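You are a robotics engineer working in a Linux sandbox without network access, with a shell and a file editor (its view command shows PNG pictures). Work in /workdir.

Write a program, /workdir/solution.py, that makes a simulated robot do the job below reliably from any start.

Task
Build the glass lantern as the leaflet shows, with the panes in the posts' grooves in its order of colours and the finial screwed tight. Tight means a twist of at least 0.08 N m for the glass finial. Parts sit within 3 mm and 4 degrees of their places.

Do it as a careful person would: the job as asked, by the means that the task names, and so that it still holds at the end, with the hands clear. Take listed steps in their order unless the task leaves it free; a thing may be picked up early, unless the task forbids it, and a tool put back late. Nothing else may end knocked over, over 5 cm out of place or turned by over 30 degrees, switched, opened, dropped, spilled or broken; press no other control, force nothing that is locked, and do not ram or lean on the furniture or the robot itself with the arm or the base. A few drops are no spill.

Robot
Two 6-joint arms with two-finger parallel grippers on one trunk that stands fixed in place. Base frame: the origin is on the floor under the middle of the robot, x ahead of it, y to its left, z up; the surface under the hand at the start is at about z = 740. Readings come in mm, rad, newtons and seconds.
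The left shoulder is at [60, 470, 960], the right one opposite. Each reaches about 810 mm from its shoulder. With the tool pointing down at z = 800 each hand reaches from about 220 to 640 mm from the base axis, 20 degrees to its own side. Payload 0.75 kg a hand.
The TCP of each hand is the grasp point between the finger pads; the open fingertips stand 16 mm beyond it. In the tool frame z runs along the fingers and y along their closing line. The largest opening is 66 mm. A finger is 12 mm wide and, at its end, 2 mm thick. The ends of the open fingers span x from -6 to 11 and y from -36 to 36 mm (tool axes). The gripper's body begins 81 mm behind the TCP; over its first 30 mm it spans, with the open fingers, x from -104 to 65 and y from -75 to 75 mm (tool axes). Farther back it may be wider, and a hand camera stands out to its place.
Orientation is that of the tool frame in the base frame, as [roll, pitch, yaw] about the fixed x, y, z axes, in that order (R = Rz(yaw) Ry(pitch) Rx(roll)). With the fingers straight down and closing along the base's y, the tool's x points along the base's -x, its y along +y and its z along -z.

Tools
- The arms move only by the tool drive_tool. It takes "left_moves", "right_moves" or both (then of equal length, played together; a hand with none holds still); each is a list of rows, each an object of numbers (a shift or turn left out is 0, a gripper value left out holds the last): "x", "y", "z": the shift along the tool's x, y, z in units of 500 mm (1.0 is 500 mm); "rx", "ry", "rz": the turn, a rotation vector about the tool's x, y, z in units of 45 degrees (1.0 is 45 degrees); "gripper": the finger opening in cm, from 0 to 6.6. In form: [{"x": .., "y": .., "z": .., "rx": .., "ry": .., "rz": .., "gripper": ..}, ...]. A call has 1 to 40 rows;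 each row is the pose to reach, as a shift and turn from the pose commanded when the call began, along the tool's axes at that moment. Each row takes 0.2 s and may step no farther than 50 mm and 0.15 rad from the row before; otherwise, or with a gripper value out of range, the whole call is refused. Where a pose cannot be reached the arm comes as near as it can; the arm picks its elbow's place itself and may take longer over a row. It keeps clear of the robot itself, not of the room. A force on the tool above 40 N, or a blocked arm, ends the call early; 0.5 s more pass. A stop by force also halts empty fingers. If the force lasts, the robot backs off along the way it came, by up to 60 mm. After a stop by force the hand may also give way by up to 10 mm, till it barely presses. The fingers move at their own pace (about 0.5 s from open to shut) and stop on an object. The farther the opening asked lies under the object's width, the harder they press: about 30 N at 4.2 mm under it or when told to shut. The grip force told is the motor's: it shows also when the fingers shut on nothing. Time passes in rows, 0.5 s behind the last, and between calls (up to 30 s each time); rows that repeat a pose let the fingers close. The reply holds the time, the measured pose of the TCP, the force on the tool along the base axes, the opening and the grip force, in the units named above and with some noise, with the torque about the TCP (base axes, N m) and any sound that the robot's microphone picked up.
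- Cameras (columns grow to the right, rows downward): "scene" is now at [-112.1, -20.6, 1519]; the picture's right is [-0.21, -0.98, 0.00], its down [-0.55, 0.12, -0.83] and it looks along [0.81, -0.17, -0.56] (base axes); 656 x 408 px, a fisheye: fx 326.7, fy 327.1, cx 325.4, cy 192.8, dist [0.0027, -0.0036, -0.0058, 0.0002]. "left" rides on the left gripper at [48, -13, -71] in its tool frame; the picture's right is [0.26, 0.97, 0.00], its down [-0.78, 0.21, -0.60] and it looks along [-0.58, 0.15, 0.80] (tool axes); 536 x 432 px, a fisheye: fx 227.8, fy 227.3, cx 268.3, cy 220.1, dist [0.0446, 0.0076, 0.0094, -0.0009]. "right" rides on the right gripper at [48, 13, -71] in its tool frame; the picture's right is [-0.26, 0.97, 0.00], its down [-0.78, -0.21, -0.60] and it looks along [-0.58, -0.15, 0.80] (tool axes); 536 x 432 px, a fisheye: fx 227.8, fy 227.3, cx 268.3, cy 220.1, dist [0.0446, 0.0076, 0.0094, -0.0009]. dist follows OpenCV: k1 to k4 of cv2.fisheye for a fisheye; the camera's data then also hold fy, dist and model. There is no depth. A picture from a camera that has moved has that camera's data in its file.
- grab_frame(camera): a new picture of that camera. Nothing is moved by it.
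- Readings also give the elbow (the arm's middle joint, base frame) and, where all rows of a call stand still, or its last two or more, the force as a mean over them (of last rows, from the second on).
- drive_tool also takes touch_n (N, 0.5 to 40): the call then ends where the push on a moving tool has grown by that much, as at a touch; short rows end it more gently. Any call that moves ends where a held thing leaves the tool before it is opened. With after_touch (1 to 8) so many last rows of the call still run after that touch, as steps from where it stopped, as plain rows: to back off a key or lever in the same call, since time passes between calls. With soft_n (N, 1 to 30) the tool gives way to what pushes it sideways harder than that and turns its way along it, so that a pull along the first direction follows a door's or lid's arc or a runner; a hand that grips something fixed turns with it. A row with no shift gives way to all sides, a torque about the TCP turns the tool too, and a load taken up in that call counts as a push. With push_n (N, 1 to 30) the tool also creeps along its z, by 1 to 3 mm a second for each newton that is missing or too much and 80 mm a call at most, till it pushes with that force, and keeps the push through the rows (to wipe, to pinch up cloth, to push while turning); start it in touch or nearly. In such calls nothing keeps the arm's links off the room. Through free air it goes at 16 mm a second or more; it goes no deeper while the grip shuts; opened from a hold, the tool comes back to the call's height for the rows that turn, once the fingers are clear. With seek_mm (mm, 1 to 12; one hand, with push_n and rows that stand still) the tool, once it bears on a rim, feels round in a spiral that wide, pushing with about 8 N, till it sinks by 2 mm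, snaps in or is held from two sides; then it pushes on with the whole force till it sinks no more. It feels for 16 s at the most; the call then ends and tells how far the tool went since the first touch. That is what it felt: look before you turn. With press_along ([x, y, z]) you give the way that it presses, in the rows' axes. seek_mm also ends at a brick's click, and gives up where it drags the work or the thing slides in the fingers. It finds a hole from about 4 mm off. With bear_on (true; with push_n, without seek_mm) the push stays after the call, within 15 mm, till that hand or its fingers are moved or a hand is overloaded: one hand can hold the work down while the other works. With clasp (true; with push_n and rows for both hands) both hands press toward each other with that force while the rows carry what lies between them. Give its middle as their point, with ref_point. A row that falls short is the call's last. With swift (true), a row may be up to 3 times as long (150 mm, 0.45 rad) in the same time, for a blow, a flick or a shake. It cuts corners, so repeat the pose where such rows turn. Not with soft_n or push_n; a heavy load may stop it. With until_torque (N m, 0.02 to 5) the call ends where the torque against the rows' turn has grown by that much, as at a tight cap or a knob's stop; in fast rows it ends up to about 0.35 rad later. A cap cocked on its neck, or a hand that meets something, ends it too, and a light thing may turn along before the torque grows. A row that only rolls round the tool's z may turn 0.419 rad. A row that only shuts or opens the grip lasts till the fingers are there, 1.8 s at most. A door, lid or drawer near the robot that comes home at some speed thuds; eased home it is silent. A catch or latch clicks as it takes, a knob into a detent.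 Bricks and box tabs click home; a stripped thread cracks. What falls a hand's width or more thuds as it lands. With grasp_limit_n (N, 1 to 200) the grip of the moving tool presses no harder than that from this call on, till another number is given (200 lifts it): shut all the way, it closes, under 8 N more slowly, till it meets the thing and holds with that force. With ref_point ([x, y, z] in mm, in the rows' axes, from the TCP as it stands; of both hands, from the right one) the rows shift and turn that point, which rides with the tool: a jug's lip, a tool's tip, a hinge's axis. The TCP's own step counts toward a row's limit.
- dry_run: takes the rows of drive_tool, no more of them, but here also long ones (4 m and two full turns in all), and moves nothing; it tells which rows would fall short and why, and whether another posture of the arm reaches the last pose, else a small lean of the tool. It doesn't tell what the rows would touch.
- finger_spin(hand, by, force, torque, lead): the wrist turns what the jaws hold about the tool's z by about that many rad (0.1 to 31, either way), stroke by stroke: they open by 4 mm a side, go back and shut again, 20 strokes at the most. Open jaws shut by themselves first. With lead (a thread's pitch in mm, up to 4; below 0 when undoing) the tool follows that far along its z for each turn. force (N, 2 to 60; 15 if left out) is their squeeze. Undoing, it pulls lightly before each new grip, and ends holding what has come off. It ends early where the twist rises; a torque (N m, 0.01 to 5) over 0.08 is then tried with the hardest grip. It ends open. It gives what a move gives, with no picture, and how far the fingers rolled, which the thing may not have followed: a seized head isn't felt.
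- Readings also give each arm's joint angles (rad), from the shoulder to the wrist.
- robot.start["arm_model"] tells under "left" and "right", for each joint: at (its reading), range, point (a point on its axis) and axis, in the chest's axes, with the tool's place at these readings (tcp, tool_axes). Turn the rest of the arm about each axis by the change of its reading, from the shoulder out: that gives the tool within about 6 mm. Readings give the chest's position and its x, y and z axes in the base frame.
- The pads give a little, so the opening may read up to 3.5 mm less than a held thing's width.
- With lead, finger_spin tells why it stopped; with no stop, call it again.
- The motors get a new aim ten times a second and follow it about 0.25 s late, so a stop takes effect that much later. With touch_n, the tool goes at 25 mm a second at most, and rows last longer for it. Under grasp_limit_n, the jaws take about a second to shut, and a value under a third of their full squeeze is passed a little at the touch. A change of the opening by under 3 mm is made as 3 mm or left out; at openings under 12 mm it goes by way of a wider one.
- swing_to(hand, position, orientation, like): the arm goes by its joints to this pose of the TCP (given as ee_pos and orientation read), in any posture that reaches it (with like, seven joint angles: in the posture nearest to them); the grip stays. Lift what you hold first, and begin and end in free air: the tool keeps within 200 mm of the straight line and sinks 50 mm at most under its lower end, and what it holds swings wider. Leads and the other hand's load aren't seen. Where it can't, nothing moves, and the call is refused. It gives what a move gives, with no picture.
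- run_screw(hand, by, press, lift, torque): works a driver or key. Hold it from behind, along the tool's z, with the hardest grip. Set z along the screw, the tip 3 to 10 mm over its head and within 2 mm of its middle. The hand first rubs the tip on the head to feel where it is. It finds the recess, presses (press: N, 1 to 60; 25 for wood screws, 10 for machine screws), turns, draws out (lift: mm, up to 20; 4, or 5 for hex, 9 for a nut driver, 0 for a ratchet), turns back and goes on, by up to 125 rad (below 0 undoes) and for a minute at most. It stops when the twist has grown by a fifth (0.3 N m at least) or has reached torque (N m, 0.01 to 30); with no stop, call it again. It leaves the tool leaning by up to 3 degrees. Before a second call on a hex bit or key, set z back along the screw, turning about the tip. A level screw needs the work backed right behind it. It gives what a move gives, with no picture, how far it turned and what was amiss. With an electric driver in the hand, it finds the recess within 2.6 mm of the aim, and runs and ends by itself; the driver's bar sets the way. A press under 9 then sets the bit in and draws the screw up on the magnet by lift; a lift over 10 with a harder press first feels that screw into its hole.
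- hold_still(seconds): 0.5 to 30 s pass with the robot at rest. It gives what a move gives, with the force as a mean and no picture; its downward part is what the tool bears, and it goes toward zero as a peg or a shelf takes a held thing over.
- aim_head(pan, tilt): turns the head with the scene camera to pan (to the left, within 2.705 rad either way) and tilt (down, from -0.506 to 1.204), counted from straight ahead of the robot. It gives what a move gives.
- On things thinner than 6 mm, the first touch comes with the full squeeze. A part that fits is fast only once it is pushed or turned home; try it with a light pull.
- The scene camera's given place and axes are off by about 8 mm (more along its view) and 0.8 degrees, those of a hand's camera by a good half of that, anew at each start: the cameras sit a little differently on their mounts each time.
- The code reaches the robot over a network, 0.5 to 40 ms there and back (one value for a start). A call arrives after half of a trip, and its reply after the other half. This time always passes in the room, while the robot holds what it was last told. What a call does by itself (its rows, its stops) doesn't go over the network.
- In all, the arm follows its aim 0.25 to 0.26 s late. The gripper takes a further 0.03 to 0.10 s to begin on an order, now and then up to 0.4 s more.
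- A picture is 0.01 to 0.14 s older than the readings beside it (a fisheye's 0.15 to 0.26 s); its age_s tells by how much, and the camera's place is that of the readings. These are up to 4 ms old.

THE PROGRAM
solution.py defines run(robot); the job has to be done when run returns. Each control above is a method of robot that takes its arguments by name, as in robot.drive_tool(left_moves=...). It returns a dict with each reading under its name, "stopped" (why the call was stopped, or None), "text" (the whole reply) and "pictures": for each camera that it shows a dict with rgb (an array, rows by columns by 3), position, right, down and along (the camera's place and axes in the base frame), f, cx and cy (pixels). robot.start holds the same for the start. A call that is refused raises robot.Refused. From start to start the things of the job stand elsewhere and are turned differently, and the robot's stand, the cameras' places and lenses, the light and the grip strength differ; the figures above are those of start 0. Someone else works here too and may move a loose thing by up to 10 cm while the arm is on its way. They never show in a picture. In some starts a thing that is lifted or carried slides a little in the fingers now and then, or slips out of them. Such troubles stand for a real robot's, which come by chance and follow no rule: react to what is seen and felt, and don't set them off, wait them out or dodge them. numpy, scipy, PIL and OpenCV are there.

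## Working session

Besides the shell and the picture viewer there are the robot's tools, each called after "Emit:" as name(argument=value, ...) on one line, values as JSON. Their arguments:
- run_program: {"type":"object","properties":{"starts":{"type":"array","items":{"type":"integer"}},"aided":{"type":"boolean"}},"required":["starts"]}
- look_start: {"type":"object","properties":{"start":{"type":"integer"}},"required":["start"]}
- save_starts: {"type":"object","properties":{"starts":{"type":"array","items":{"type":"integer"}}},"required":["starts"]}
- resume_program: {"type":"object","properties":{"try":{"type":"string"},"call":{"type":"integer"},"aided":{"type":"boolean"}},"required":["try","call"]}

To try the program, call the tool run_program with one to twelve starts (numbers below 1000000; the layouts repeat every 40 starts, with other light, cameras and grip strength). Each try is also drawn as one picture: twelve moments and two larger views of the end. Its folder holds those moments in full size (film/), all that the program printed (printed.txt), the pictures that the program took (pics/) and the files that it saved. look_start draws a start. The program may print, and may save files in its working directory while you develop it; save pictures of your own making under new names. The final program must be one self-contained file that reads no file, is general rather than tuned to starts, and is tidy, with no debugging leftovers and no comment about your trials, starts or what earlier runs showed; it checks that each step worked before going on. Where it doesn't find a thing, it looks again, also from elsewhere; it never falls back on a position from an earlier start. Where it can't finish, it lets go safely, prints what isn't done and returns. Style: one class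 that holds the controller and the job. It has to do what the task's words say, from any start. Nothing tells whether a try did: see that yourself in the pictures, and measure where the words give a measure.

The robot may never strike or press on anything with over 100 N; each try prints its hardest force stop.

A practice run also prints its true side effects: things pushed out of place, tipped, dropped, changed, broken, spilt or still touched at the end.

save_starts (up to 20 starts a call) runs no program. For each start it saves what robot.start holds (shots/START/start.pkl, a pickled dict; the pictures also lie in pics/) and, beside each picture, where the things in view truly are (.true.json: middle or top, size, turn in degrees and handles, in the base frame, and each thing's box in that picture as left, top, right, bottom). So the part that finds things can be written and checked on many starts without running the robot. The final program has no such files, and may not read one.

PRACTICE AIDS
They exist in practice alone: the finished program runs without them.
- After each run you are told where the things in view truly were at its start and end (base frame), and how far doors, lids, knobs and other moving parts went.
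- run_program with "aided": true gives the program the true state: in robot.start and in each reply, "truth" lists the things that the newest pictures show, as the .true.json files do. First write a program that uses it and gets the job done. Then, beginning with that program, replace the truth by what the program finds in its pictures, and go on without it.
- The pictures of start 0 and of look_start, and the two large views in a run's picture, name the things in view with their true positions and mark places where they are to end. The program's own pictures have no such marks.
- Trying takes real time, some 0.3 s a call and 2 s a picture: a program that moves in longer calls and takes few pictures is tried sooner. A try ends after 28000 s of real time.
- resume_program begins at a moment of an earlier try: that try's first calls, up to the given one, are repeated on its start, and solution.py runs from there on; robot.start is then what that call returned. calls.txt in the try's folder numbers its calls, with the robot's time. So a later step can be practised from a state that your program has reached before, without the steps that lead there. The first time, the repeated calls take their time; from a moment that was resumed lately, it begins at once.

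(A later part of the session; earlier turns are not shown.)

```bash
cd /workdir; cat src/g_handle* src/h_job*
```

```text
    # ------------------------------------------------------------------ handling

    def is_parked(self, hand):
        return np.linalg.norm((self.tool(hand) - self.parking(hand))[:3, 3]) < 80

    def call_in(self, hand):
        """Makes way for a hand."""
        for other in SIDE:
            if other != hand and not self.is_parked(other):
                self.park(other)

    def take_hold(self, plan):
        """Brings the fingers to a part as planned, by sight, and closes them on it."""
        hand, name, options = plan.hand, plan.name, plan.options

        def goal(height):
            return upright(z=height) @ self.pose(name) @ plan.grasp

        self.call_in(hand)
        self.travel(hand, goal(35) @ upright(z=-50), options.opening)
        view = self.find(hand, name)
        if name in POSTS and not self.is_fallen(name) and self.read_grooves([view], name):
            raise Setback(f"the grooves of {name} face another way")
        self.slide(hand, goal(32), 10)
        self.find(hand, name)
        self.slide(hand, goal(0), 10)
        for _ in range(3):
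            self.find(hand, name)
            if np.abs((self.tool(hand) - goal(0))[:3, 3]).max() < 1.5:
                break
            self.slide(hand, goal(0))
        self.note("pick", name, untwist(inv(goal(0)) @ self.tool(hand)))
        if options.width:
            self.clasp(hand, name, options.width)

    def clasp(self, hand, name, width):
        self.grip(hand, 0)
        self.note("width", self.opening[hand], self.reading[f"{hand}_grip_force"])
        if not width - 4 < self.opening[hand] < width + 2:
            raise Setback(f"the fingers did not close on the {name}")

    def lift(self, plan):
        """Lifts the part between the fingers clear, unless it is in the air already."""
        hand, name, node = plan.hand, plan.name, self.nodes[plan.name]
        if not self.held:
            height = 125 if name in PANES and node.parent != "pane stand" else 35
            if node.parent != "plinth":
                node.origin = node.parent, node.pose
            self.held = plan
            self.seated.discard(name)
            self.attach(name, f"{hand} tool")
            self.slacken(name, 1.0)
            self.slide(hand, upright(z=height) @ self.tool(hand), 5)
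            self.check_hold(hand, name, 1.5)

    def note(self, *a):
        pass

    def check_hold(self, hand, name, play):
        """Measures a part in the hand, where it may have slid by about so much."""
        self.slacken(name, play)
        self.find(hand, name)

    def steer(self, hand, name, poses, step=1.5, forces=None, **options):
        """Moves the held part through these poses, pushing at its foot with a force at each."""
        tools = [pose @ self.between(name, f"{hand} tool") for pose in poses]
        if forces is not None:
            tools = [self.pushing(hand, tool, pose[:3, 3], force) for tool, pose, force in zip(tools, poses, forces)]
        tools.insert(0, self.tool(hand))
        return self.drive(hand, [q for a, b in zip(tools, tools[1:]) for q in self.line(hand, a, b, step)], **options)

    def bring(self, hand, name, pose):
        self.travel(hand, pose @ self.between(name, f"{hand} tool"))
        self.check_hold(hand, name, 0.7)

    def release(self, plan, parent):
        """Lets go of a part that stands on the table or the parent, and draws the hand away."""
        self.attach(plan.name, parent)
        self.held = None
        self.grip(plan.hand, plan.options.opening)
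        self.loosen(plan.name, (1, 1, 1.5, 0.02, 0.02, 0.02))
        self.slide(plan.hand, upright(z=35) @ self.tool(plan.hand), 6)

    def ground(self, name):
        """Takes in that a part rests on the table."""
        x, y, yaw = *self.pose(name)[:2, 3], heading(self.pose(name))
        self.observe(None, name, upright(x, y, TABLE, yaw), (1e3, 1e3, 0.2, 0.001, 0.001, 1e3))

    def set_down(self, plan):
        """Carries a part to another place on the table."""
        hand, name = plan.hand, plan.name
        self.lift(plan)
        self.bring(hand, name, upright(z=25) @ plan.seat)
        self.steer(hand, name, [upright(z=4) @ plan.seat], 10)
        self.steer(hand, name, [upright(z=-3) @ plan.seat], free=False)
        self.release(plan, None)
        self.moves[name] += 1
        self.nodes[name].visited.append(plan.seat)
        if self.is_fallen(name):
            self.doubtful[name] = plan.seat[:2, 3], []
            self.recover()
        else:
            self.ground(name)
            self.find(hand, name)

    def put_back(self):
        """Returns the part in the hand, if any, to where it came from."""
        if plan := self.held:
            parent, pose = self.nodes[plan.name].origin
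            self.travel(plan.hand, upright(z=30) @ self.pose(parent) @ pose @ self.between(plan.name, f"{plan.hand} tool"))
            self.look(plan.hand, plan.name)
            self.steer(plan.hand, plan.name, [self.pose(parent) @ pose], 3, free=False, touch_n=8)
            self.release(plan, parent)

    def drag(self, plan):
        """Slides the pane stand over the table: pulled by a pane, or pushed with the fingertips."""
        hand, name = plan.hand, plan.name
        if not self.moves[name]:
            self.nodes["stand's home"].pose = self.pose(name)
        self.moves[name] += 1
        self.attach(name, f"{hand} tool")
        try:
            if not self.steer(hand, name, [plan.seat], 4, free=False, touch_n=25):
                raise Setback("the pane stand does not slide")
        finally:
            self.attach(name, None)
            self.loosen(name, (5, 5, 5, 0.03, 0.03, 0.08))
            self.ground(name)
        self.grip(hand, plan.options.opening)
        self.slide(hand, upright(z=15) @ self.tool(hand) @ upright(z=-50), 8)
        self.find(hand, name)

    def watch(self, hand, name, play):
        """Measures a held part against the lantern, which may have been nudged."""
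        self.loosen("plinth", np.multiply(play, (1, 1, 0, 0, 0, 0.01)))
        self.slacken(name, play)
        if name == "roof":
            self.look("left" if hand == "right" else "right", name, *POSTS)
        self.find(hand, name)

    def miss(self, name, seat):
        """How far a part is from its seat in the plinth's frame: shift and turn."""
        return untwist(inv(seat) @ self.between("plinth", name))

    def dock(self, hand, name, seat, fit, corner):
        """Sets the held part in a close fit.  Tells whether it went in.

        It is tipped so that one corner dips first, and that corner is stroked against the wall
        of the fit, a little lower each time, until the rest drops in too."""
        way, down = np.array([np.cos(corner), np.sin(corner), 0]), np.array([0, 0, -1.0])

        def at(aside, dip, share=1.0):
            turn = share * fit.tilt * np.cross((0, 0, 1), way)
            return self.pose("plinth") @ seat @ frame(aside * way + (0, 0, fit.depth + share * fit.tilt * fit.radius - dip), turn)

        for dip in (-9, -3):
            self.steer(hand, name, [at(fit.off, dip)], 8)
            self.watch(hand, name, 0.1)
        self.note("dock", name, untwist(inv(at(fit.off, -3)) @ self.pose(name)))
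        push = fit.push * (self.pose("plinth") @ seat)[:3, :3] @ way
        strokes = [stroke for dip in (1.0, 2.2, 3.4, 4.6) for stroke in ((at(fit.off, dip), 0 * push), (at(fit.on, dip), push))]
        poses, forces = zip(*strokes, (at(fit.on / 2, 6), push + down))
        self.steer(hand, name, poses, 2.0, forces, free=False)
        self.note("swept", self.miss(name, seat))
        self.watch(hand, name, 1.0)
        miss = self.miss(name, seat)
        self.note("seen", miss)
        if miss[2] > fit.depth - fit.caught or np.hypot(*miss[:2]) > 5:
            return False
        self.steer(hand, name, [at(0, min(fit.depth, 6), 0), at(0, fit.depth, 0)], 2.0, [0.5 * down, 2.5 * down], free=False)
        self.note("home", self.miss(name, seat))
        return self.miss(name, seat)[2] < 3

    def thread(self, hand, name, seat, side):
        """Feeds the held pane into the grooves of two posts and down.  Tells whether it went in.

        The posts rock in their sockets.  One lower corner goes down between them and finds the first
        groove by a sideways wiggle; that post is pushed out till the other corner can follow."""
        top, half = POST_LENGTH - TENON, PANE_WIDTH / 2
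        posts = [n for n in POSTS if abs((inv(seat) @ self.nodes[n].pose)[1, 3]) < SOCKET]

        def go(*stops, step=1.5, **options):
            """Moves the leading corner through stops (out, aside, dip, lean); tells how far the posts are spread."""
            self.steer(hand, name, [self.pose("plinth") @ seat @ frame((side * out, aside, top - dip), (0, side * lean, 0))
                                    @ upright(-side * half) for out, aside, dip, lean in stops], step, **options)
            self.slacken(name, (0.5, 0.3, 0.5, 0.25, 0.8, 0.25))
            for post in posts:
                self.loosen(post, (0.2, 0.2, 0, 0.015, 0.015, 0.015))
            view = self.look(hand, name, *posts)
            tops = np.array([(inv(seat) @ self.nodes[n].pose @ upright(z=POST_LENGTH))[0, 3] for n in posts])
            self.note("go", stops[-1], self.miss(name, seat), tops, [view.seen[n] for n in (name, *posts)])
            return np.ptp(tops) - 2 * SOCKET

        go((28, 0, -8, 0.2), step=8)
        go((28, 0, 8, 0.2), step=4)
        go((35, 0, 8, 0.2), (36, 3, 8, 0.2), (37, -3, 8, 0.2), (37, 3, 8, 0.2), (38, 0, 8, 0.2), (44, 0, 8, 0.17))
        go((45, 0, 9, 0), (half, 0, 11, 0))
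        for reach in (3, 4, 5):
            if go((half, reach, 13, 0), (half, -reach, 15, 0), (half, reach, 17, 0), (half, 0, 20, 0)) < 3.3:
                break
        if go((half, 0, 65, 0), step=4, touch_n=12) > 6 or self.miss(name, seat)[2] > 65:
            return False
        self.steer(hand, name, self.pose("plinth") @ seat @ upright(z=(7, 0)), 3, [(0, 0, 0), (0, 0, -2.0)], free=False, touch_n=12)
        self.note("home", self.miss(name, seat))
        return self.miss(name, seat)[2] < 15

    def settle(self, plan):
        """Lets go of a part in its seat and checks it there, from farther back if the fingers hide it."""
        hand, name = plan.hand, plan.name
        self.release(plan, "plinth")
        if not self.look(hand, name).seen[name]:
            self.slacken(name, (1, 1, 4, 1, 1, 1))
            self.slide(hand, upright(z=15) @ self.tool(hand) @ upright(z=-45))
            self.find(hand, name)
        miss = self.miss(name, plan.seat)
        self.note("seated", name, miss)
        if miss[2] > 3 or np.hypot(*miss[:2]) > 4 or np.hypot(*miss[3:5]) > 0.06:
            raise Setback(f"the {name} is not in its seat")
        self.seated.add(name)
        self.reset(name, "plinth", plan.seat, (0.7, 0.7, 0.3, 0.015, 0.015, 0.02))
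        if name in POSTS:
            self.moves[name, self.socket(name)] += 1
            if not self.nodes[name].notches.any():
                self.read_grooves(self.look_round(*self.pose(name)[:2, 3], (-0.7, 0, 0.7)), name)

    def insert(self, plan):
        """Sets the tea light, a post or the roof in its seat."""
        hand, name, seat = plan.hand, plan.name, plan.seat
        fit = FITS["post" if name in POSTS else name]
        self.lift(plan)
        self.bring(hand, name, self.pose("plinth") @ seat @ upright(z=fit.depth + 25))
        corners = np.arange(0.5, 4) * QUARTER
        turns = fit.tilt * np.c_[-np.sin(corners), np.cos(corners), 0 * corners]
        ease = self.ease(hand, self.pose("plinth") @ seat @ frame((0, 0, fit.depth), turns) @ plan.grasp)
        for corner in np.tile(corners[np.argsort(-ease)[:2]], 3):
            if self.dock(hand, name, seat, fit, corner):
                return self.settle(plan)
            self.slide(hand, upright(z=12) @ self.tool(hand), 4)
            self.check_hold(hand, name, 0.7)
        raise Setback(f"the {name} does not go in")

    def glaze(self, plan):
        """Sets a pane between two posts."""
        hand, name, seat = plan.hand, plan.name, plan.seat
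        above, sides = seat @ upright(z=POST_LENGTH - TENON + 25), np.array([1, -1])
        self.lift(plan)
        self.bring(hand, name, self.pose("plinth") @ above)
        ease = self.ease(hand, self.pose("plinth") @ seat @ frame((0, 0, 125), np.outer(sides, (0, 0.2, 0))) @ plan.grasp)
        for side in np.tile(sides[np.argsort(-ease)], 2):
            self.note("side", side)
            self.straighten_posts()
            if self.thread(hand, name, seat, side):
                self.straighten_posts()
                return self.settle(plan)
            self.steer(hand, name, [self.pose("plinth") @ above], 6)
        raise Setback(f"the {self.nodes[name].colour} pane does not go in")

    def straighten_posts(self):
        """Takes in that the posts right themselves when let be."""
        for name in POSTS:
            self.reset(name, "plinth", POST_SEATS[self.socket(name)], (0.5, 0.5, 0.2, 0.008, 0.008, 0.02))

    def finial_offset(self, hand):
        """Measures how far the finial is from its home on the roof."""
        self.loosen("roof", (0.5, 0.5, 0.3, 0.003, 0.003, 0.01))
        self.slacken("finial", (0.3, 0.3, 0.7, 0.4, 0.4, 0))
        self.find(hand, "roof", "finial")
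        offset = self.between("roof", "finial")[:3, 3] - (0, 0, FINIAL_HOME)
        self.note("finial", offset, self.between("plinth", "roof")[:3, 3])
        return offset

    def screw(self, hand, step):
        """Bears lightly on the finial and turns it by one stroke.  Tells if the twist stopped that."""
        tool = self.tool(hand)
        self.slide(hand, self.pushing(hand, tool, tool[:3, 3], (0, 0, -3.0)), free=False)
        return self.roll(hand, STROKE, step, until_torque=TWIST)

    def start_thread(self, plan):
        """Sets the finial on the stud and turns it, and lets go only when it has taken."""
        hand, name = plan.hand, plan.name

        def lower(height, step, **options):
            self.steer(hand, name, [self.pose("roof") @ upright(z=FINIAL_HOME + height, yaw=heading(self.between("roof", name)))],
                       step, **options)
            return self.finial_offset(hand)

        self.lift(plan)
        self.bring(hand, name, self.pose("plinth") @ plan.seat @ upright(z=35))
        self.roll(hand, -STROKE, 0.4)
        for _ in range(4):
            for height in (28, THREAD + 10, THREAD + 4):
                lower(height, 4)
            if np.hypot(*lower(THREAD - 1, 1, free=False)[:2]) < 2.5:
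                self.screw(hand, 0.16)
                offset = self.finial_offset(hand)
                if np.hypot(*offset[:2]) < 2 and offset[2] < THREAD + 0.5:
                    self.attach(name, "roof")
                    self.held = None
                    return self.tighten(plan)
                self.roll(hand, -STROKE, 0.16)
        raise Setback("the finial does not take the thread")

    def tighten(self, plan):
        """Screws the finial on until the twist stops two strokes running, the second a slow one."""
        hand, name, stops = plan.hand, plan.name, 0
        for _ in range(14):
            self.grip(hand, plan.options.opening)
            self.roll(hand, -STROKE, 0.4)
            for _ in range(2):
                self.finial_offset(hand)
                yaw = heading(self.tool(hand) @ inv(plan.options.poses[0]))
                goal = upright(*self.pose(name)[:3, 3], yaw) @ plan.options.poses[0]
                if np.abs((self.tool(hand) - goal)[:3, 3]).max() < 1.5:
                    break
                self.slide(hand, goal)
            self.clasp(hand, name, plan.options.width)
            stops = stops + 1 if self.screw(hand, 0.04 if stops else 0.16) else 0
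            self.loosen("plinth", (0.3, 0.3, 0, 0, 0, 0.04 if stops else 0.003))
            if stops == 2:
                self.release(plan, "roof")
                if self.finial_offset(hand)[2] > 2.5:
                    raise Setback("the finial is stuck above its seat")
                return self.seated.add(name)
        raise Setback("the finial does not get tight")

    # ------------------------------------------------------------------ the job

    def clear_hands(self):
        """Takes both arms aside, with what they still hold."""
        plan = self.held
        if plan and self.grip(plan.hand, 0) < plan.options.width - 3:
            self.held, self.doubtful[plan.name] = None, (self.pose(plan.name)[:2, 3], [])
            self.note("DROP", plan.name, self.pose(plan.name)[:3, 3])
            self.reset(plan.name, *self.nodes[plan.name].origin, (2, 2, 0.5, 0.02, 0.02, 0.03))
        for hand in SIDE:
            if not self.is_parked(hand):
                if not (self.held and self.held.hand == hand):
                    self.grip(hand, min(self.opening[hand] + 20, OPEN))
                self.rise_clear(hand)
                self.park(hand)

    def recover(self, anew=False):
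        """Finds out where things are after a setback.  To begin anew, a part from the table is first put back."""
        self.clear_hands()
        if anew and self.held and self.nodes[self.held.name].origin[0] is None:
            name = self.held.name
            self.put_back()
            self.clear_hands()
            self.doubtful[name] = self.pose(name)[:2, 3], []
        self.review()

    def step(self):
        """Takes the next part and does with it what is planned."""
        plan = self.held or self.next_plan()
        if plan is None:
            raise Setback("the next part is out of reach")
        self.note("PLAN", plan.name, plan.finish.__name__, plan.hand, plan.score, np.arccos(np.clip(-plan.grasp[2, 2], -1, 1)), plan.seat[:3, 3])
        if not self.held:
            self.take_hold(plan)
        plan.finish(plan)

    def persist(self, action):
        """Does something, and tries again after setbacks.  Tells whether it got done."""
        for attempt in range(6):
            try:
                if attempt:
                    self.recover(anew=attempt > 1)
                action()
                return True
            except (Setback, self.robot.Refused) as trouble:
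                self.note("SETBACK", trouble)
                print(f"Setback: {trouble}")
        return False

    def build(self):
        self.enter_parts()
        going = self.persist(self.unfold) and self.persist(self.survey)
        for _ in range(40):
            if going and "finial" not in self.seated:
                going = self.persist(self.step)
        self.persist(self.put_back)
        self.persist(self.clear_hands)
        missing = [n for n in ("tea light", *POSTS, *PANES, "roof", "finial") if n not in self.seated]
        print("Not done: " + ", ".join(missing) if missing else "The lantern is built.")
```

```bash
cd /workdir; cat dev/e4.py dev/mk.sh dev/res.sh dev/lg.sh dev/x13.py dev/x15.py dev/xc.py dev/f6.py dev/f2.py dev/f9.py; ls runs | tail -12
```

```text
from ed import *
A,B,C,D,E,F,G,H='a_head b_state c_vision d_move e_plan f_find g_handle h_job'.split()
def S(f,a,b):
    p=f'/workdir/src/{f}.py'; t=open(p).read(); assert t.count(a)==1,(f,a,t.count(a)); open(p,'w').write(t.replace(a,b))
def BT(f,a,z,b):
    p=f'/workdir/src/{f}.py'; t=open(p).read(); assert t.count(a)==1,(f,a); i=t.index(a); j=t.index(z,i+1) if z else len(t); open(p,'w').write(t[:i]+b+t[j:])
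if __name__=='__main__':
  S(A,'''# The leaflet: colours''','''# How a part may come to rest after a fall: the height of what it is on, and its tilt.
RESTS = {"finial": ((0, 1.15), (0, np.pi)), "tea light": ((PLINTH_HEIGHT, 0), (0, QUARTER)), "roof": ((135, 0),),
         "post": ((8, 0), (8, 0.4), (0, 1.3), (0, QUARTER), (0, 1.8)), "pane": ((6, 0), (PLINTH_HEIGHT, 0))}
# The leaflet: colours''')
  S(A,'"flame": ((-0.35','"amber": ((-0.35')
  S(A,'"flame": grid(','"amber": grid(')
  S(A,'''                           half=np.abs(cloud[:, :2]).max(0))
''','''                           half=np.ptp(cloud, axis=0) / 2, middle=upright(z=cloud[:, 2].max() / 2))


def resting(model, floor, tilt):
    """A part's pose with this tilt, over a point of the table, with its lowest point this high."""
    tilted = frame(turn=(0, tilt, 0)) @ inv(model.middle)
    return upright(z=TABLE + floor - carry(tilted, model.cloud)[:, 2].min()) @ tilted
''')
  BT(A,'    knob = solid(circle(9, 9)','    return {"plinth": plinth','''    knob = solid(circle(9, 9), circle(14, 12.7), circle(14, 22), circle(10, 26), circle(4, 28))
    finial = shape([rim(circle(8.9, 0)), rim(circle(14, 22))], [knob, solid(circle(8.9, 0), circle(8.9, 9))],
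                   {"teal": np.r_[circle(9, 20)[::4], [(0, 0, 23)]], "amber": circle(6, 2)[::6]}, [knob], 0)

''')
  S(A,'''    tilts = np.array([0, 0.15, 0.3, 0.45, 0.6, 0.68, 0.75, 0.83, 0.9])
''','''    tilts, turns = np.array([0, 0.15, 0.3, 0.45, 0.6, 0.68, 0.75, 0.83, 0.9]), np.arange(0.45, 2.7, 0.075)
''')
  S(A,'''            "screwing": grasps''','''            "fallen post": grasps(POST_LENGTH - 21, 18, 4, turns, 0, pad=(3, 0, 12)),
            "fallen tea light": grasps(11, 38, 24, turns, 0, pad=(3, 0, 12)),
            "fallen finial": grasps(17, 28, 24, turns, 0, pad=(3, 0, 12)),
            "screwing": grasps''')
  S(A,'''def worth(ease''','''def is_poised(tools):
    """Which tool poses come from above, with the fingers closing level and the gripper's body off the table."""
    return (tools[..., 2, 2] < 0) & (np.abs(tools[..., 2, :2] + (0.07, 0)) < (0.74, 0.3)).all(-1)


def worth(ease''')
  S(A,'''def hidden(eye''','''def exposed(eye, points, solids):
    """The points in a body that none of its other solids hides."""
    for body in solids:
        within = (points @ body.faces[:, :3].T + body.faces[:, 3]).max(1) < 0.3
        points = points[within | ~hidden(eye, points, [body], -0.3)]
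    return points


def hidden(eye''')
  S(B,'self.doubtful, self.seated, self.held, self.last_view = set(), set(), None, None','self.doubtful, self.seated, self.held, self.last_view = {}, set(), None, None')
  S(B,'''slot=slot, offset=None, colour=None,
                                           shape=self.shapes.get(kind), grasps=self.grasps.get(kind), found=False, visited=[])''','''slot=slot, offset=None, colour=None,
                                           kind=kind, shape=self.shapes.get(kind), found=False, visited=[])''')
  S(B,'''    def parts(self, without=()):''','''    def is_fallen(self, name):
        return self.pose(name)[2, 2] < 0.85

    def parts(self, without=()):''')
  S(C,'paint = {colour: np.concatenate(p) for colour, p in paint.items()}\n','paint = {colour: exposed(eye, np.concatenate(p), own) for colour, p in paint.items()}\n')
  BT(C,'    def jump(self, name):','    def look(self','''    def drift(self, name, shift, turn):
        """The doubt about a part that may have been pushed this far.  Off its foot on the table it may also rock."""
        pose, model = self.pose(name), self.nodes[name].shape
        rock = 0.06 * (pose[2, 3] > TABLE + 3)
        sigma = (shift, shift, 40 * rock, rock, rock, max(turn * bool(model.period), 2 * rock))
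        spread = adjoint(inv(pose) @ upright(*(pose @ model.middle)[:3, 3])) * sigma
        return spread @ spread.T

    def jump(self, name):
        """How far a part may have gone unnoticed: been pushed, slid between the fingers, or rocked in its seat."""
        node = self.nodes[name]
        if node.parent is None:
            return self.drift(name, 6, 0.06)
        if node.parent in TOOLS:
            spread = adjoint(inv(node.pose) @ frame(PAD)) * (3, 0.3, 7, 0.01, 0.08, 0.01)
        else:
            spread = np.diag((1, 1, 2, 0.04, 0.04, 0.04))
        return spread @ spread.T

''')
  BT(C,'    def search(self, name, views):','    def report_search','''    def search(self, name, views, floor=0, tilt=0, near=None):
        """Likely poses of a part that rests this high with this tilt, by several pictures at once."""
        node, names = self.nodes[name], self.family(name)
        rest, back, paint, edges = resting(node.shape, floor, tilt), inv(self.pose(name)), {}, []
        for n in names:
            member, m = self.nodes[n], back @ self.pose(n)
            edges.append(carry(m, member.shape.edges))
            for colour, points in member.shape.paint.items():
                shown = exposed(1000 * rest[2, :3], points, member.shape.solids)
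                paint.setdefault(member.colour or colour, []).append(carry(m, shown))
        edges = np.concatenate(edges)
        points, runs = along(edges, np.linalg.norm(edges[:, 1] - edges[:, 0], axis=1), 150 if node.shape.period else 24)
        marks = SimpleNamespace(points=points, runs=runs, paint={c: np.concatenate(p) for c, p in paint.items()})
        total = sum(len(p) for p in marks.paint.values())
        masks = [self.sight(view, names, TABLE + floor + 18) for view in views]

        def lying(guesses):
            return frame(guesses * (1, 1, 0), guesses * (0, 0, 1)) @ rest

        def rate(guesses, slack):
            poses = lying(guesses)
            rated = [self.rate(v, marks, inv(v.pose) @ poses, slack, m) for v, m in zip(views, masks)]
            return sum(s * n for s, n in rated) / (sum(n for _, n in rated) + 0.3 * total)

        step, turn = (10, 0.2) if node.shape.period else (4, 0.6)
        period = 2 * np.pi if 0 < tilt < np.pi else node.shape.period or turn
        guesses = grid(np.arange(180, 760, step), np.arange(-520, 580, step),
                       heading(self.pose(name)) + np.arange(-period / 2, period / 2, turn))
        if near is not None:
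            guesses = guesses[np.linalg.norm(guesses[:, :2] - near, axis=1) < 240]
        scores = np.concatenate([rate(part, None) for part in np.array_split(guesses, 1 + len(guesses) // 4000)])
        guesses, finds = guesses[np.argsort(-scores)], []
        for _ in range(1 if name in LARGE else 4 if near is None else 2):
            finds.append(self.anneal(rate, guesses[:800], np.diag([step, step, 0.75 * turn]), 4.0)[0][0])
            guesses = guesses[np.linalg.norm(guesses[:, :2] - finds[-1][:2], axis=1) > 35]
        finds = lying(np.array(finds))
        if name in POSTS:
            finds = np.r_[finds, finds @ frame((0, 0, POST_LENGTH), (0, np.pi, 0))] if tilt == QUARTER else finds
            finds = (finds[:, None] @ QUARTERS).reshape(-1, 4, 4)
        return list(finds)

    def sight(self, view, names, height):
        """Where in a picture neither the robot nor other parts hide what is at this height."""
        covered = np.uint8(~view.open)
        for body in self.solids(self.parts(names)) + view.robot:
            corners = carry(inv(view.pose), np.maximum(body.corners, (-np.inf, -np.inf, height)))
            pairs = corners[:, None] + np.linspace(0, 1, 4)[:, None, None, None] * (corners - corners[:, None])
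            ahead = pairs[pairs[..., 2] > 5]
            if len(ahead) and body.corners[:, 2].max() > height - 10:
                cv2.fillConvexPoly(covered, cv2.convexHull(np.int32(project(view, ahead))), 1)
        return cv2.dilate(covered, np.ones((3, 3), np.uint8)) == 0

    def likeness(self, name, views, pose):
        """How well edges and colours show the part in this pose, from 0 to 2, over the pictures that have it in sight."""
        marks = []
        with self.imagine(name, inv(self.pose(self.nodes[name].parent)) @ pose):
            doubt = self.drift(name, 4, 0.02) + np.diag(np.square((0.1, 0.1, 1, 0.004, 0.004, 0.004)))
            for view in views:
                prior = inv(view.pose) @ pose
                shown = self.marks(view, self.family(name), prior)
                if shown.share > 0.4 and (fit := self.fit(view, shown, prior, doubt)):
                    marks.append(fit.quality + fit.colour)
        return sum(marks) / (len(marks) + 0.05)

''')
  S(C,'body.corners[:, 2].max() > height - 10','body.corners[:, 2].max() > height')
#!/bin/bash
cd /workdir; cat src/[a-z]_*.py dev/dbg.py $1 > solution.py; python -m py_compile solution.py && wc -l solution.py
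#!/bin/bash
# res.sh RUN CALL xN.py
cd /workdir; dev/mk.sh "dev/xc.py dev/$3"; echo "RESUME='$1/state$2.pkl'" >> solution.py
#!/bin/bash
grep -v " look " /workdir/runs/$1/dbg.txt | grep -v "'touch_n': 12} None" | sed 's/array//g; s/np.True_/T/g; s/np.False_/F/g; s/True/T/g; s/NOTE //; s/  */ /g; s/\[ /[/g' | cut -c1-${2:-170}
class Dropper(Dbg):
    """Test only: opens the hand in mid-carry."""
    drop = None
    def bring(s, hand, name, pose):
        s.armed = s.drop is not None
        try: super().bring(hand, name, pose)
        finally: s.armed = False
    def play(s, hand, rows, end, **o):
        if getattr(s, 'armed', False) and len(rows) > 4:
            k = int(np.clip(s.drop * len(rows), 1, len(rows) - 3)); s.drop = None; s.armed = False
            rows = [dict(r) for r in rows[:k + 3]]
            for r in rows[k:]: r['gripper'] = min(6.6, s.opening[hand] / 10 + 2.5)
            s.take(s.robot.drive_tool(**{f'{hand}_moves': rows})); s.aim[hand] = s.joints[hand]
            s.say('TESTDROP', s.held.name, k, s.pose(s.held.name)[:3, 3])
            return 'the held thing left the tool'
        return super().play(hand, rows, end, **o)
Dbg = Dropper
def told(b, key):
    b.look('scene'); b.say('TRUTH', key, [t for t in b.tr(key) if key != 'corner post' or t[0][0] < 480 or t[2] > 3])
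def tip(b, name, tl):
    every = b.grasps['fallen ' + name]; keep = is_poised(b.pose(name) @ every.poses)
    o = SimpleNamespace(**{**vars(every), 'poses': every.poses[keep], 'cost': np.zeros(keep.sum())})
    places, bonus = b.free_places(name, tl, 40, 12)
    places = places @ upright(yaw=b.random.integers(12, size=len(places)) * np.pi / 6)
    p = b.plan(name, places, 30, None, bonus=bonus + b.rs.uniform(0, .3, len(places)), options=o)
    if p is None: return False
    b.take_hold(p); b.lift(p); b.bring(p.hand, name, upright(z=25) @ p.seat); b.steer(p.hand, name, [upright(z=2) @ p.seat], 10); b.release(p, None)
    b.reset(name, None, upright(*(p.seat @ b.nodes[name].shape.middle)[:2, 3], TABLE), (2, 2, .2, .001, .001, 0)); b.clear_hands()
    return True
def job(b):
    b.enter_parts(); b.persist(b.unfold); b.persist(b.survey)
    b.rs = rs = np.random.default_rng(int(abs(b.pose('plinth')[0, 3]) * 1000) % 100000)
    for _ in range(6):
        if not b.plan_lay_out(): break
        b.persist(b.step)
    b.nodes['site'].pose = b.pose('plinth')
    try: tipped = tip(b, 'finial', 1.6)
    except Setback as e: tipped = False; b.say('TIPFAIL', e); b.persist(b.recover)
    if tipped:
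        told(b, 'finial'); b.next_plan = lambda: b.plan_aside('finial')
        for _ in range(4):
            if not b.persist(b.step): break
            told(b, 'finial')
            if not b.is_fallen('finial'): break
        del b.next_plan
    b.drop = rs.uniform(.5, .95)
    for _ in range(5):
        if 'tea light' in b.seated or not b.persist(b.step): break
    for k in range(2):
        b.drop = rs.uniform(.2, .8)
        for _ in range(6):
            if not b.persist(b.step): return
            if all(b.is_fitted(n) or b.nodes[n].parent == 'post stand' for n in POSTS): break
        b.clear_hands(); told(b, 'corner post'); b.say('BELIEF', [(b.pose(n)[:2, 3], np.degrees(heading(b.pose(n))).round()) for n in POSTS if n in b.seated])
def aim_at(h, p, dist, az, tilt):
    R = upright(yaw=az) @ leaning(tilt); return frame(np.array(p) - dist * R[:3, 2]) @ R
def azim(h, p): return np.arctan2(p[1] - 470 * SIDE[h], p[0] - 60)
def deg(d): return np.r_[d[:3], np.degrees(d[3:])]
def grooves(b, h):
    v = b.picture(h)
    for n in POSTS:
        base = b.nodes[n].pose.copy(); q = []
        for k in range(4):
            b.nodes[n].pose = base @ upright(yaw=k * QUARTER)
            pr = b.between(h, n); f = b.fit(v, b.marks(v, [n], pr), pr, b.doubt(h, n)); q.append(f.quality if f else 0)
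        b.nodes[n].pose = base @ upright(yaw=int(np.argmax(q)) * QUARTER)
        b.say(n, np.round(np.array(q) * 100), b.pose(n)[:3, 3], np.degrees(heading(b.pose(n))))
    b.show(v)
from st import *
for s in map(int,sys.argv[1:]):
    path,name,m=pickle.load(open(f'../tmp/case{s}.pkl','rb')); b=state(path); b.nodes[name].parent,b.nodes[name].pose=None,m; b.seated.discard(name)
    pl,bo=b.free_places(name,QUARTER,50,12); tk=held_at(b.options(name),upright(z=(-26,0,-52,-78) if name in POSTS else (0,))); cloud=b.room('left',[]).cloud
    o=f'{s} places {len(pl)} opts {len(tk.poses)}'
    for h in SIDE:
        e=b.ease(h,m@tk.poses,35); c=np.array([b.clearance(h,b.angles(h,t),cloud,gripper_solids(h,tk.opening)) for t in m@tk.poses])
        o+=f' {h}: reach {(e>.03).sum()} room {((e>.03)&(c>4)).sum()} maxc {c[e>.03].max() if (e>.03).any() else 0:.0f}'
    print(o,{n:int(b.gaps(name,m,[n])) for n in LARGE},np.degrees(np.arctan2(m[1,2],m[0,2])).round())
from rv import *
import re,ast,os
def views_of(run,ids):
    b,c=load(run,ids[-1],True); vs=[]
    for i in ids:
        o,c=load(run,i,True); v=o.picture(c); v.pose=o.d['poses'][c]; v.robot=o.robot_solids(c); v.b=o; vs.append(v)
    return b,vs
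def cases():
    for f in sorted(glob.glob('/workdir/runs/030_start*/dbg.txt')):
        for l in open(f):
            if m:=re.search(r'FELL (.*?) \[(.*?)\] (\[.*\]) views (\d+)',l):
                T=ast.literal_eval(m[3])
                if T: yield f.split('/')[-2],m[1],np.array(m[2].split(),float),T[0],int(m[4])
def one(c):
    run,name,at,T,n0=c; o=f'{run[9:]:>2} {name} true {T[0]} yaw{T[1]:.0f} t{T[2]}'
    for ids in eval(os.environ.get("IDS","[[n0,n0+1,n0+2,n0+4,n0+5]]")):
        try: b,vs=views_of(run,ids)
        except FileNotFoundError: continue
        node=b.nodes[name]; t0=time.time(); res=[]
        for rest in [*RESTS.get(node.kind,())]+([()] if name in SMALL else []):
            fs=b.search(name,vs,*rest,at[:2]) if rest else b.search(name,vs)
            ls=[b.likeness(name,vs,p) for p in fs]; i=np.argmax(ls); p=fs[i]; m=(p@node.shape.middle)[:3,3]
            res.append((ls[i],f'{rest and (int(rest[0]),round(rest[1],1))}:{ls[i]:.2f}@{np.linalg.norm(m[:2]-T[0][:2]):.0f}'+(f'/{np.degrees(np.arctan2(p[1,2],p[0,2])):.0f}' if rest and 0<rest[1]<3 else '')))
        o+='\n     '+' '.join(s for _,s in sorted(res,reverse=True)[:4])+f' {time.time()-t0:.0f}s'
    return o
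if __name__=='__main__':
    from multiprocessing import Pool
    with Pool(2) as P:
        for o in P.imap(one,[c for c in cases() if c[1].startswith(tuple(sys.argv[1:]))]): print(o,flush=True)
from rv import *
run,name,z,r=sys.argv[1],sys.argv[2],float(sys.argv[3]),int(sys.argv[4]); ims=[]
for i in map(int,sys.argv[5:]):
    b,c=load(run,i,True); v=b.picture(c); v.pose=b.d['poses'][c]
    ims.append(draw(b,v,150/r,(name,z,r),[name]))
show(ims,4)
030_start13
030_start4
030_start5
030_start7
031_start362
031_start399
032_start1
032_start10
032_start13
032_start4
033_start1
033_start4
```

```bash
cd /workdir; cat dev/dbg.py dev/final.py; ls runs/033_start1 | head -40; dev/lg.sh 033_start1 | tail -60
```

```text
import pickle, time, traceback
np.set_printoptions(precision=1, suppress=True, linewidth=200)
class Spy:
    def __init__(s, robot, b):
        s._r, s._b, s.start, s.Refused = robot, b, robot.start, robot.Refused
    def __getattr__(s, n):
        def call(**kw):
            r = getattr(s._r, n)(**kw); b = s._b; b.calls += 1
            if 'truth' in r and r['truth']: b.truth = r['truth']
            if n == 'grab_frame': b.rgb = r['pictures'][kw['camera']]['rgb']; b.data = r['pictures'][kw['camera']]
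            elif r.get('stopped') or any(k in kw for k in ('push_n','touch_n','lead','until_torque')) or any(w in r['text'] for w in ('short','ound','slid')):
                t = r['text']; b.say('REPLY', n, {k: v for k, v in kw.items() if 'moves' not in k}, r.get('stopped'), '|', ' '.join(l for l in t.split('\n') if not l.startswith(('clock','left_','right_','chest','head')))[:500])
            return r
        return call
class Dbg(LanternBuilder):
    def __init__(s, robot):
        s.calls = 0; s.f = open('dbg.txt', 'w'); s.n = 0; s.truth = []; s.notes = []
        super().__init__(Spy(robot, s))
    def say(s, *a): print(f'[{s.calls} {s.reading["clock"]:.0f}s]', *a, file=s.f, flush=True)
    def report(s, v, n, m, ft, seen):
        s.notes.append(f"{n} {len(m.points)} q{ft.quality:.2f} c{ft.colour:.2f} s{ft.surprise:.0f}{'' if seen else ' NO'}")
    def report_search(s, n, g, sc): s.say('search', n, *[f'({m[0,3]:.0f},{m[1,3]:.0f},{m[2,3]:.0f}) {l:.2f}' for m, l in zip(g, sc)])
    def report_votes(s, v): s.say('votes', v.round().astype(int).tolist())
    def note(s, *a): s.say('NOTE', *[np.r_[x[:3], np.degrees(x[3:])] if isinstance(x, np.ndarray) and x.shape == (6,) else round(x, 2) if isinstance(x, float) else x for x in a], 'F', *[s.force(h) for h in SIDE if np.linalg.norm((s.tool(h) - s.parking(h))[:3, 3]) > 80])
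    def picture(s, camera):
        v = super().picture(camera); v.data = s.data; s.n += 1; v.n = s.n
        v.before = pickle.dumps(dict(nodes={k: SimpleNamespace(**{**vars(n), 'shape': None}) for k, n in s.nodes.items()}, cov=s.cov, joints=s.joints, opening=s.opening))
        return v
    def look(s, camera, *w, **k):
        v = super().look(camera, *w, **k); s.show(v); return v
    def show(s, v):
        s.say('look', v.n, v.camera, ', '.join(s.notes)); s.notes = []
        pts = [project(v, carry(P, s.marks(v, [n], P).points)) for n in s.parts() for P in [s.between(v.camera, n)]]
        pickle.dump(dict(data=v.data, camera=v.camera, before=v.before, pts=np.concatenate(pts), truth=s.truth, poses={n: s.pose(n) for n in s.nodes}), open(f'v{v.n:03d}.pkl', 'wb'))
    def send(s, hand, commands, *a, **k):
        try: super().send(hand, commands, *a, **k)
        finally: s.log.append((s.calls, hand, commands[-1], s.joints[hand], s.reading[hand + '_ft_force'], s.reading[hand + '_wrist_torque'], s.opening[hand]))
    def rel(s, base, name):
        d = untwist(s.between(base, name)); return np.r_[d[:3], np.degrees(d[3:])]
    def tr(s, key):
        return [(t['centre'], t['yaw'], t['tilt']) for t in s.truth if key in t['name']]
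    def force(s, h): return np.array(s.reading[h + '_ft_force'])
    def dump(s):
        pickle.dump({k: {a: SimpleNamespace(**{**vars(n), 'shape': None}) for a, n in v.items()} if k == 'nodes' else v for k, v in vars(s).items() if k not in ('robot', 'f', 'rgb', 'data', 'log', 'reading', 'dock', 'next_plan', 'doubtful', 'shapes', 'grasps')}, open(f'state{s.calls}.pkl', 'wb')); s.say('DUMP', s.calls)
    def step(s):
        if not s.held: s.dump()
        super().step()
    def load(s, path):
        vars(s).update(pickle.load(open('/workdir/runs/' + path, 'rb')))
        s.shapes, s.grasps = make_shapes(), make_grasps()
        for n, node in s.nodes.items():
            kind = PLACES.get(n) or (n if n in s.shapes else n.split()[0])
            node.kind = kind if kind in s.shapes else None; node.shape = s.shapes.get(kind); node.visited = getattr(node, 'visited', [])
def run(robot):
    b = Dbg(robot); b.log = []
    try: job(b)
    except Exception: b.say(traceback.format_exc()); print(traceback.format_exc()[-120:])
    pickle.dump(b.log, open('log.pkl', 'wb'))
"""Makes the final solution.py from src, without the hooks."""
import glob, re, sys
text = "".join(open(f).read() for f in sorted(glob.glob("/workdir/src/[a-z]_*.py")))
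text = re.sub(r"    def (report\w*|note)\(self, \*a\):\n        pass\n\n?", "", text)
text = re.sub(r"(?m)^ +self\.(report\w*|note)\(.*\)\n", "", text)
text = text.replace("view = self.look(hand, name, *posts)", "self.look(hand, name, *posts)")
text = text.rstrip() + "\n\n\ndef run(robot):\n    LanternBuilder(robot).build()\n"
assert "note(" not in text and "report" not in text
open(sys.argv[1] if len(sys.argv) > 1 else "/workdir/solution.py", "w").write(text)
print(len(text.splitlines()), "lines; longest", max(map(len, text.splitlines())))
calls.txt
dbg.txt
film
film.png
log.pkl
pics
printed.txt
solution.py
state110.pkl
state131.pkl
state149.pkl
state15.pkl
state170.pkl
state191.pkl
state197.pkl
state200.pkl
state203.pkl
state206.pkl
state31.pkl
state45.pkl
state79.pkl
state93.pkl
v002.pkl
v003.pkl
v004.pkl
v005.pkl
v006.pkl
v007.pkl
v008.pkl
v009.pkl
v010.pkl
v011.pkl
v012.pkl
v013.pkl
v014.pkl
v015.pkl
v016.pkl
v017.pkl
v018.pkl
v019.pkl
[72 131s] jump finial [3.4 -0.1 -4. 0.4 -3.2 0.1] 0.55 1.01 F [1.2 -0.2 -2. ]
[79 143s] TRUTH finial [([282.0, 398.0, 754.0], -60.0, 90)]
[79 143s] DUMP 79
[79 143s] PLAN finial set_down left 0.36 0.3 [480. 175. 740.] F
[83 153s] SETBACK the finial is not seen where it should be F [0.6 -1.6 1.3]
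[88 163s] jump finial [-2.9 1.9 0. 0. 0. 0. ] 0.74 0.97 F
[89 163s] search finial (271,390,748) 1.50 (200,272,748) 0.72 (281,399,768) 0.92 (489,289,768) 0.76 (279,398,740) 1.31 (760,-101,740) 0.76 (700,110,740) 0.87 (705,145,740
[93 170s] jump finial [0.6 -3. -0. -0. 0. 0. ] 0.59 0.81 F [-0.1 1. -1.4]
[93 170s] search finial (270,391,748) 1.54 (296,156,748) 0.88 (281,399,768) 0.89 (299,168,768) 0.91 (279,398,740) 1.34 (697,86,740) 0.77 (700,135,740) 0.80 (729,68,740) 0
[93 170s] DUMP 93
[93 170s] PLAN finial set_down left 0.41 0.53 [480. 125. 740.] F [-0.1 1. -1.4]
[95 175s] jump finial [3.3 1.4 -4.5 7.7 9.3 -1.5] 0.77 0.87 F [-2. -1.3 0.3]
[99 179s] pick finial [-0.1 -1.4 0.4 0.3 -0. 0.8] F [-1.1 1. 3.6]
[100 181s] width 26.4 21.8 F [-1.1 0.2 6.4]
[102 183s] jump finial [-10.3 -0.3 4.3 0.2 15.9 0.9] 0.7 0.94 F [2.8 -0.3 -2.4]
[110 196s] TRUTH finial [([488.0, 125.0, 754.0], -175.0, 0)]
[110 196s] DUMP 110
[110 196s] PLAN tea light insert left 0.55 0.15 [0. 0. 24.] F [2.5 -1.3 -2.6]
[116 204s] pick tea light [0.2 -0.4 -0.4 0. 0.3 -0.2] F [1. 0.1 1.3]
[117 206s] width 36.2 21.8 F [-0.3 0.5 3.4]
[120 210s] TESTDROP tea light 4 [312.7 38.2 792.2]
[120 210s] SETBACK the held thing left the tool F [-0.3 -0.5 0.8]
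[121 212s] DROP tea light [312.6 39. 790.4] F [-0.4 0.8 -0.2]
[127 220s] jump tea light [20.2 -0.8 -0.1 0.2 0. 0. ] 0.51 0.97 F
[127 220s] search tea light (310,90,764) 1.70 (407,-127,764) 0.82 (317,141,759) 0.74 (417,55,759) 0.67 (734,-188,740) 0.86 (651,108,740) 0.95 (724,-155,740) 0.98 (641,175
[131 229s] search tea light (310,91,764) 1.70 (396,-128,764) 0.81 (312,85,759) 0.88 (324,177,759) 0.58 (652,109,740) 0.98 (735,-188,740) 0.83 (692,-23,740) 0.84 (726,-155
[131 229s] DUMP 131
[131 229s] PLAN tea light set_down left 0.55 0.15 [455. 400. 740.] F [0.6 0.9 0.6]
[139 239s] pick tea light [0.9 -1.1 0.9 0.2 0.2 -0.3] F [0.5 -2. -1.7]
[140 241s] width 36.2 21.8 F [0.5 -1.5 0.5]
[149 255s] DUMP 149
[149 255s] PLAN tea light insert left 0.55 0.15 [0. 0. 24.] F [-0.2 0.4 -0.7]
[155 262s] pick tea light [0.8 -0.5 0.8 0.1 0. 0. ] F [1. 0.7 0.5]
[156 263s] width 36.2 21.6 F [0.6 -0.4 4.4]
[164 273s] jump tea light [0.4 -0. -4.1 -0. -0.6 0. ] 0.43 1.15 F [0.6 0.3 1.2]
[164 273s] dock tea light [2.1 0.2 -3.1 0.1 -0.8 0. ] F [0.6 0.3 1.2]
[165 280s] swept [2.7 1.7 2.2 -3.7 3.7 -0.2] F [0.1 1.7 8.9]
[166 280s] seen [0.7 0.4 2.2 -3.9 3.5 -0.1] F [0.1 1.7 8.9]
[167 282s] home [1.1 1.3 0.6 -0.1 -0.2 -0.3] F [-1.3 2. 10. ]
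[170 286s] seated tea light [1. 0.7 0.5 -0.1 -0.1 -0.5] F [-0.2 -0.1 -0.9]
[170 286s] DUMP 170
[170 286s] PLAN post 0 insert left 0.55 0.15 [43. 43. 10.] F [-0.2 -0.1 -0.9]
[172 292s] grooves post 0 [36. 25.5 16.3 15.6] 0 F [0.2 -0.8 1.2]
[176 296s] pick post 0 [-0.3 -0.2 0.8 -0.1 -0.2 -0.3] F [0.6 -0.2 0.8]
[177 298s] width 17.3 21.6 F [-1.1 -0.9 1.3]
[180 304s] TESTDROP post 0 14 [345.3 84.3 887.2]
[180 304s] SETBACK the held thing left the tool F [-0.4 -0.5 0.5]
[181 306s] DROP post 0 [345.1 84.1 883.7] F [1. -0.5 0.2]
[187 313s] search post 0 (327,-26,748) 1.04 (327,-26,748) 0.95 (327,-26,748) 0.94 (327,-26,748) 0.97 (320,-4,748) 1.04 (320,-4,748) 0.98 (320,-4,748) 0.99 (320,-4,748) 1.
[191 325s] search post 0 (327,-27,748) 1.09 (327,-27,748) 1.04 (327,-27,748) 0.94 (327,-27,748) 1.02 (320,-7,748) 0.99 (320,-7,748) 1.05 (320,-7,748) 1.00 (320,-7,748) 1.
[191 325s] DUMP 191
[191 325s] SETBACK the next part is out of reach F [0.9 -1.6 -0.5]
[197 342s] DUMP 197
[197 342s] SETBACK the next part is out of reach F
[200 342s] DUMP 200
[200 342s] SETBACK the next part is out of reach F
[203 342s] DUMP 203
[203 342s] SETBACK the next part is out of reach F
[206 342s] DUMP 206
[206 342s] SETBACK the next part is out of reach F
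```

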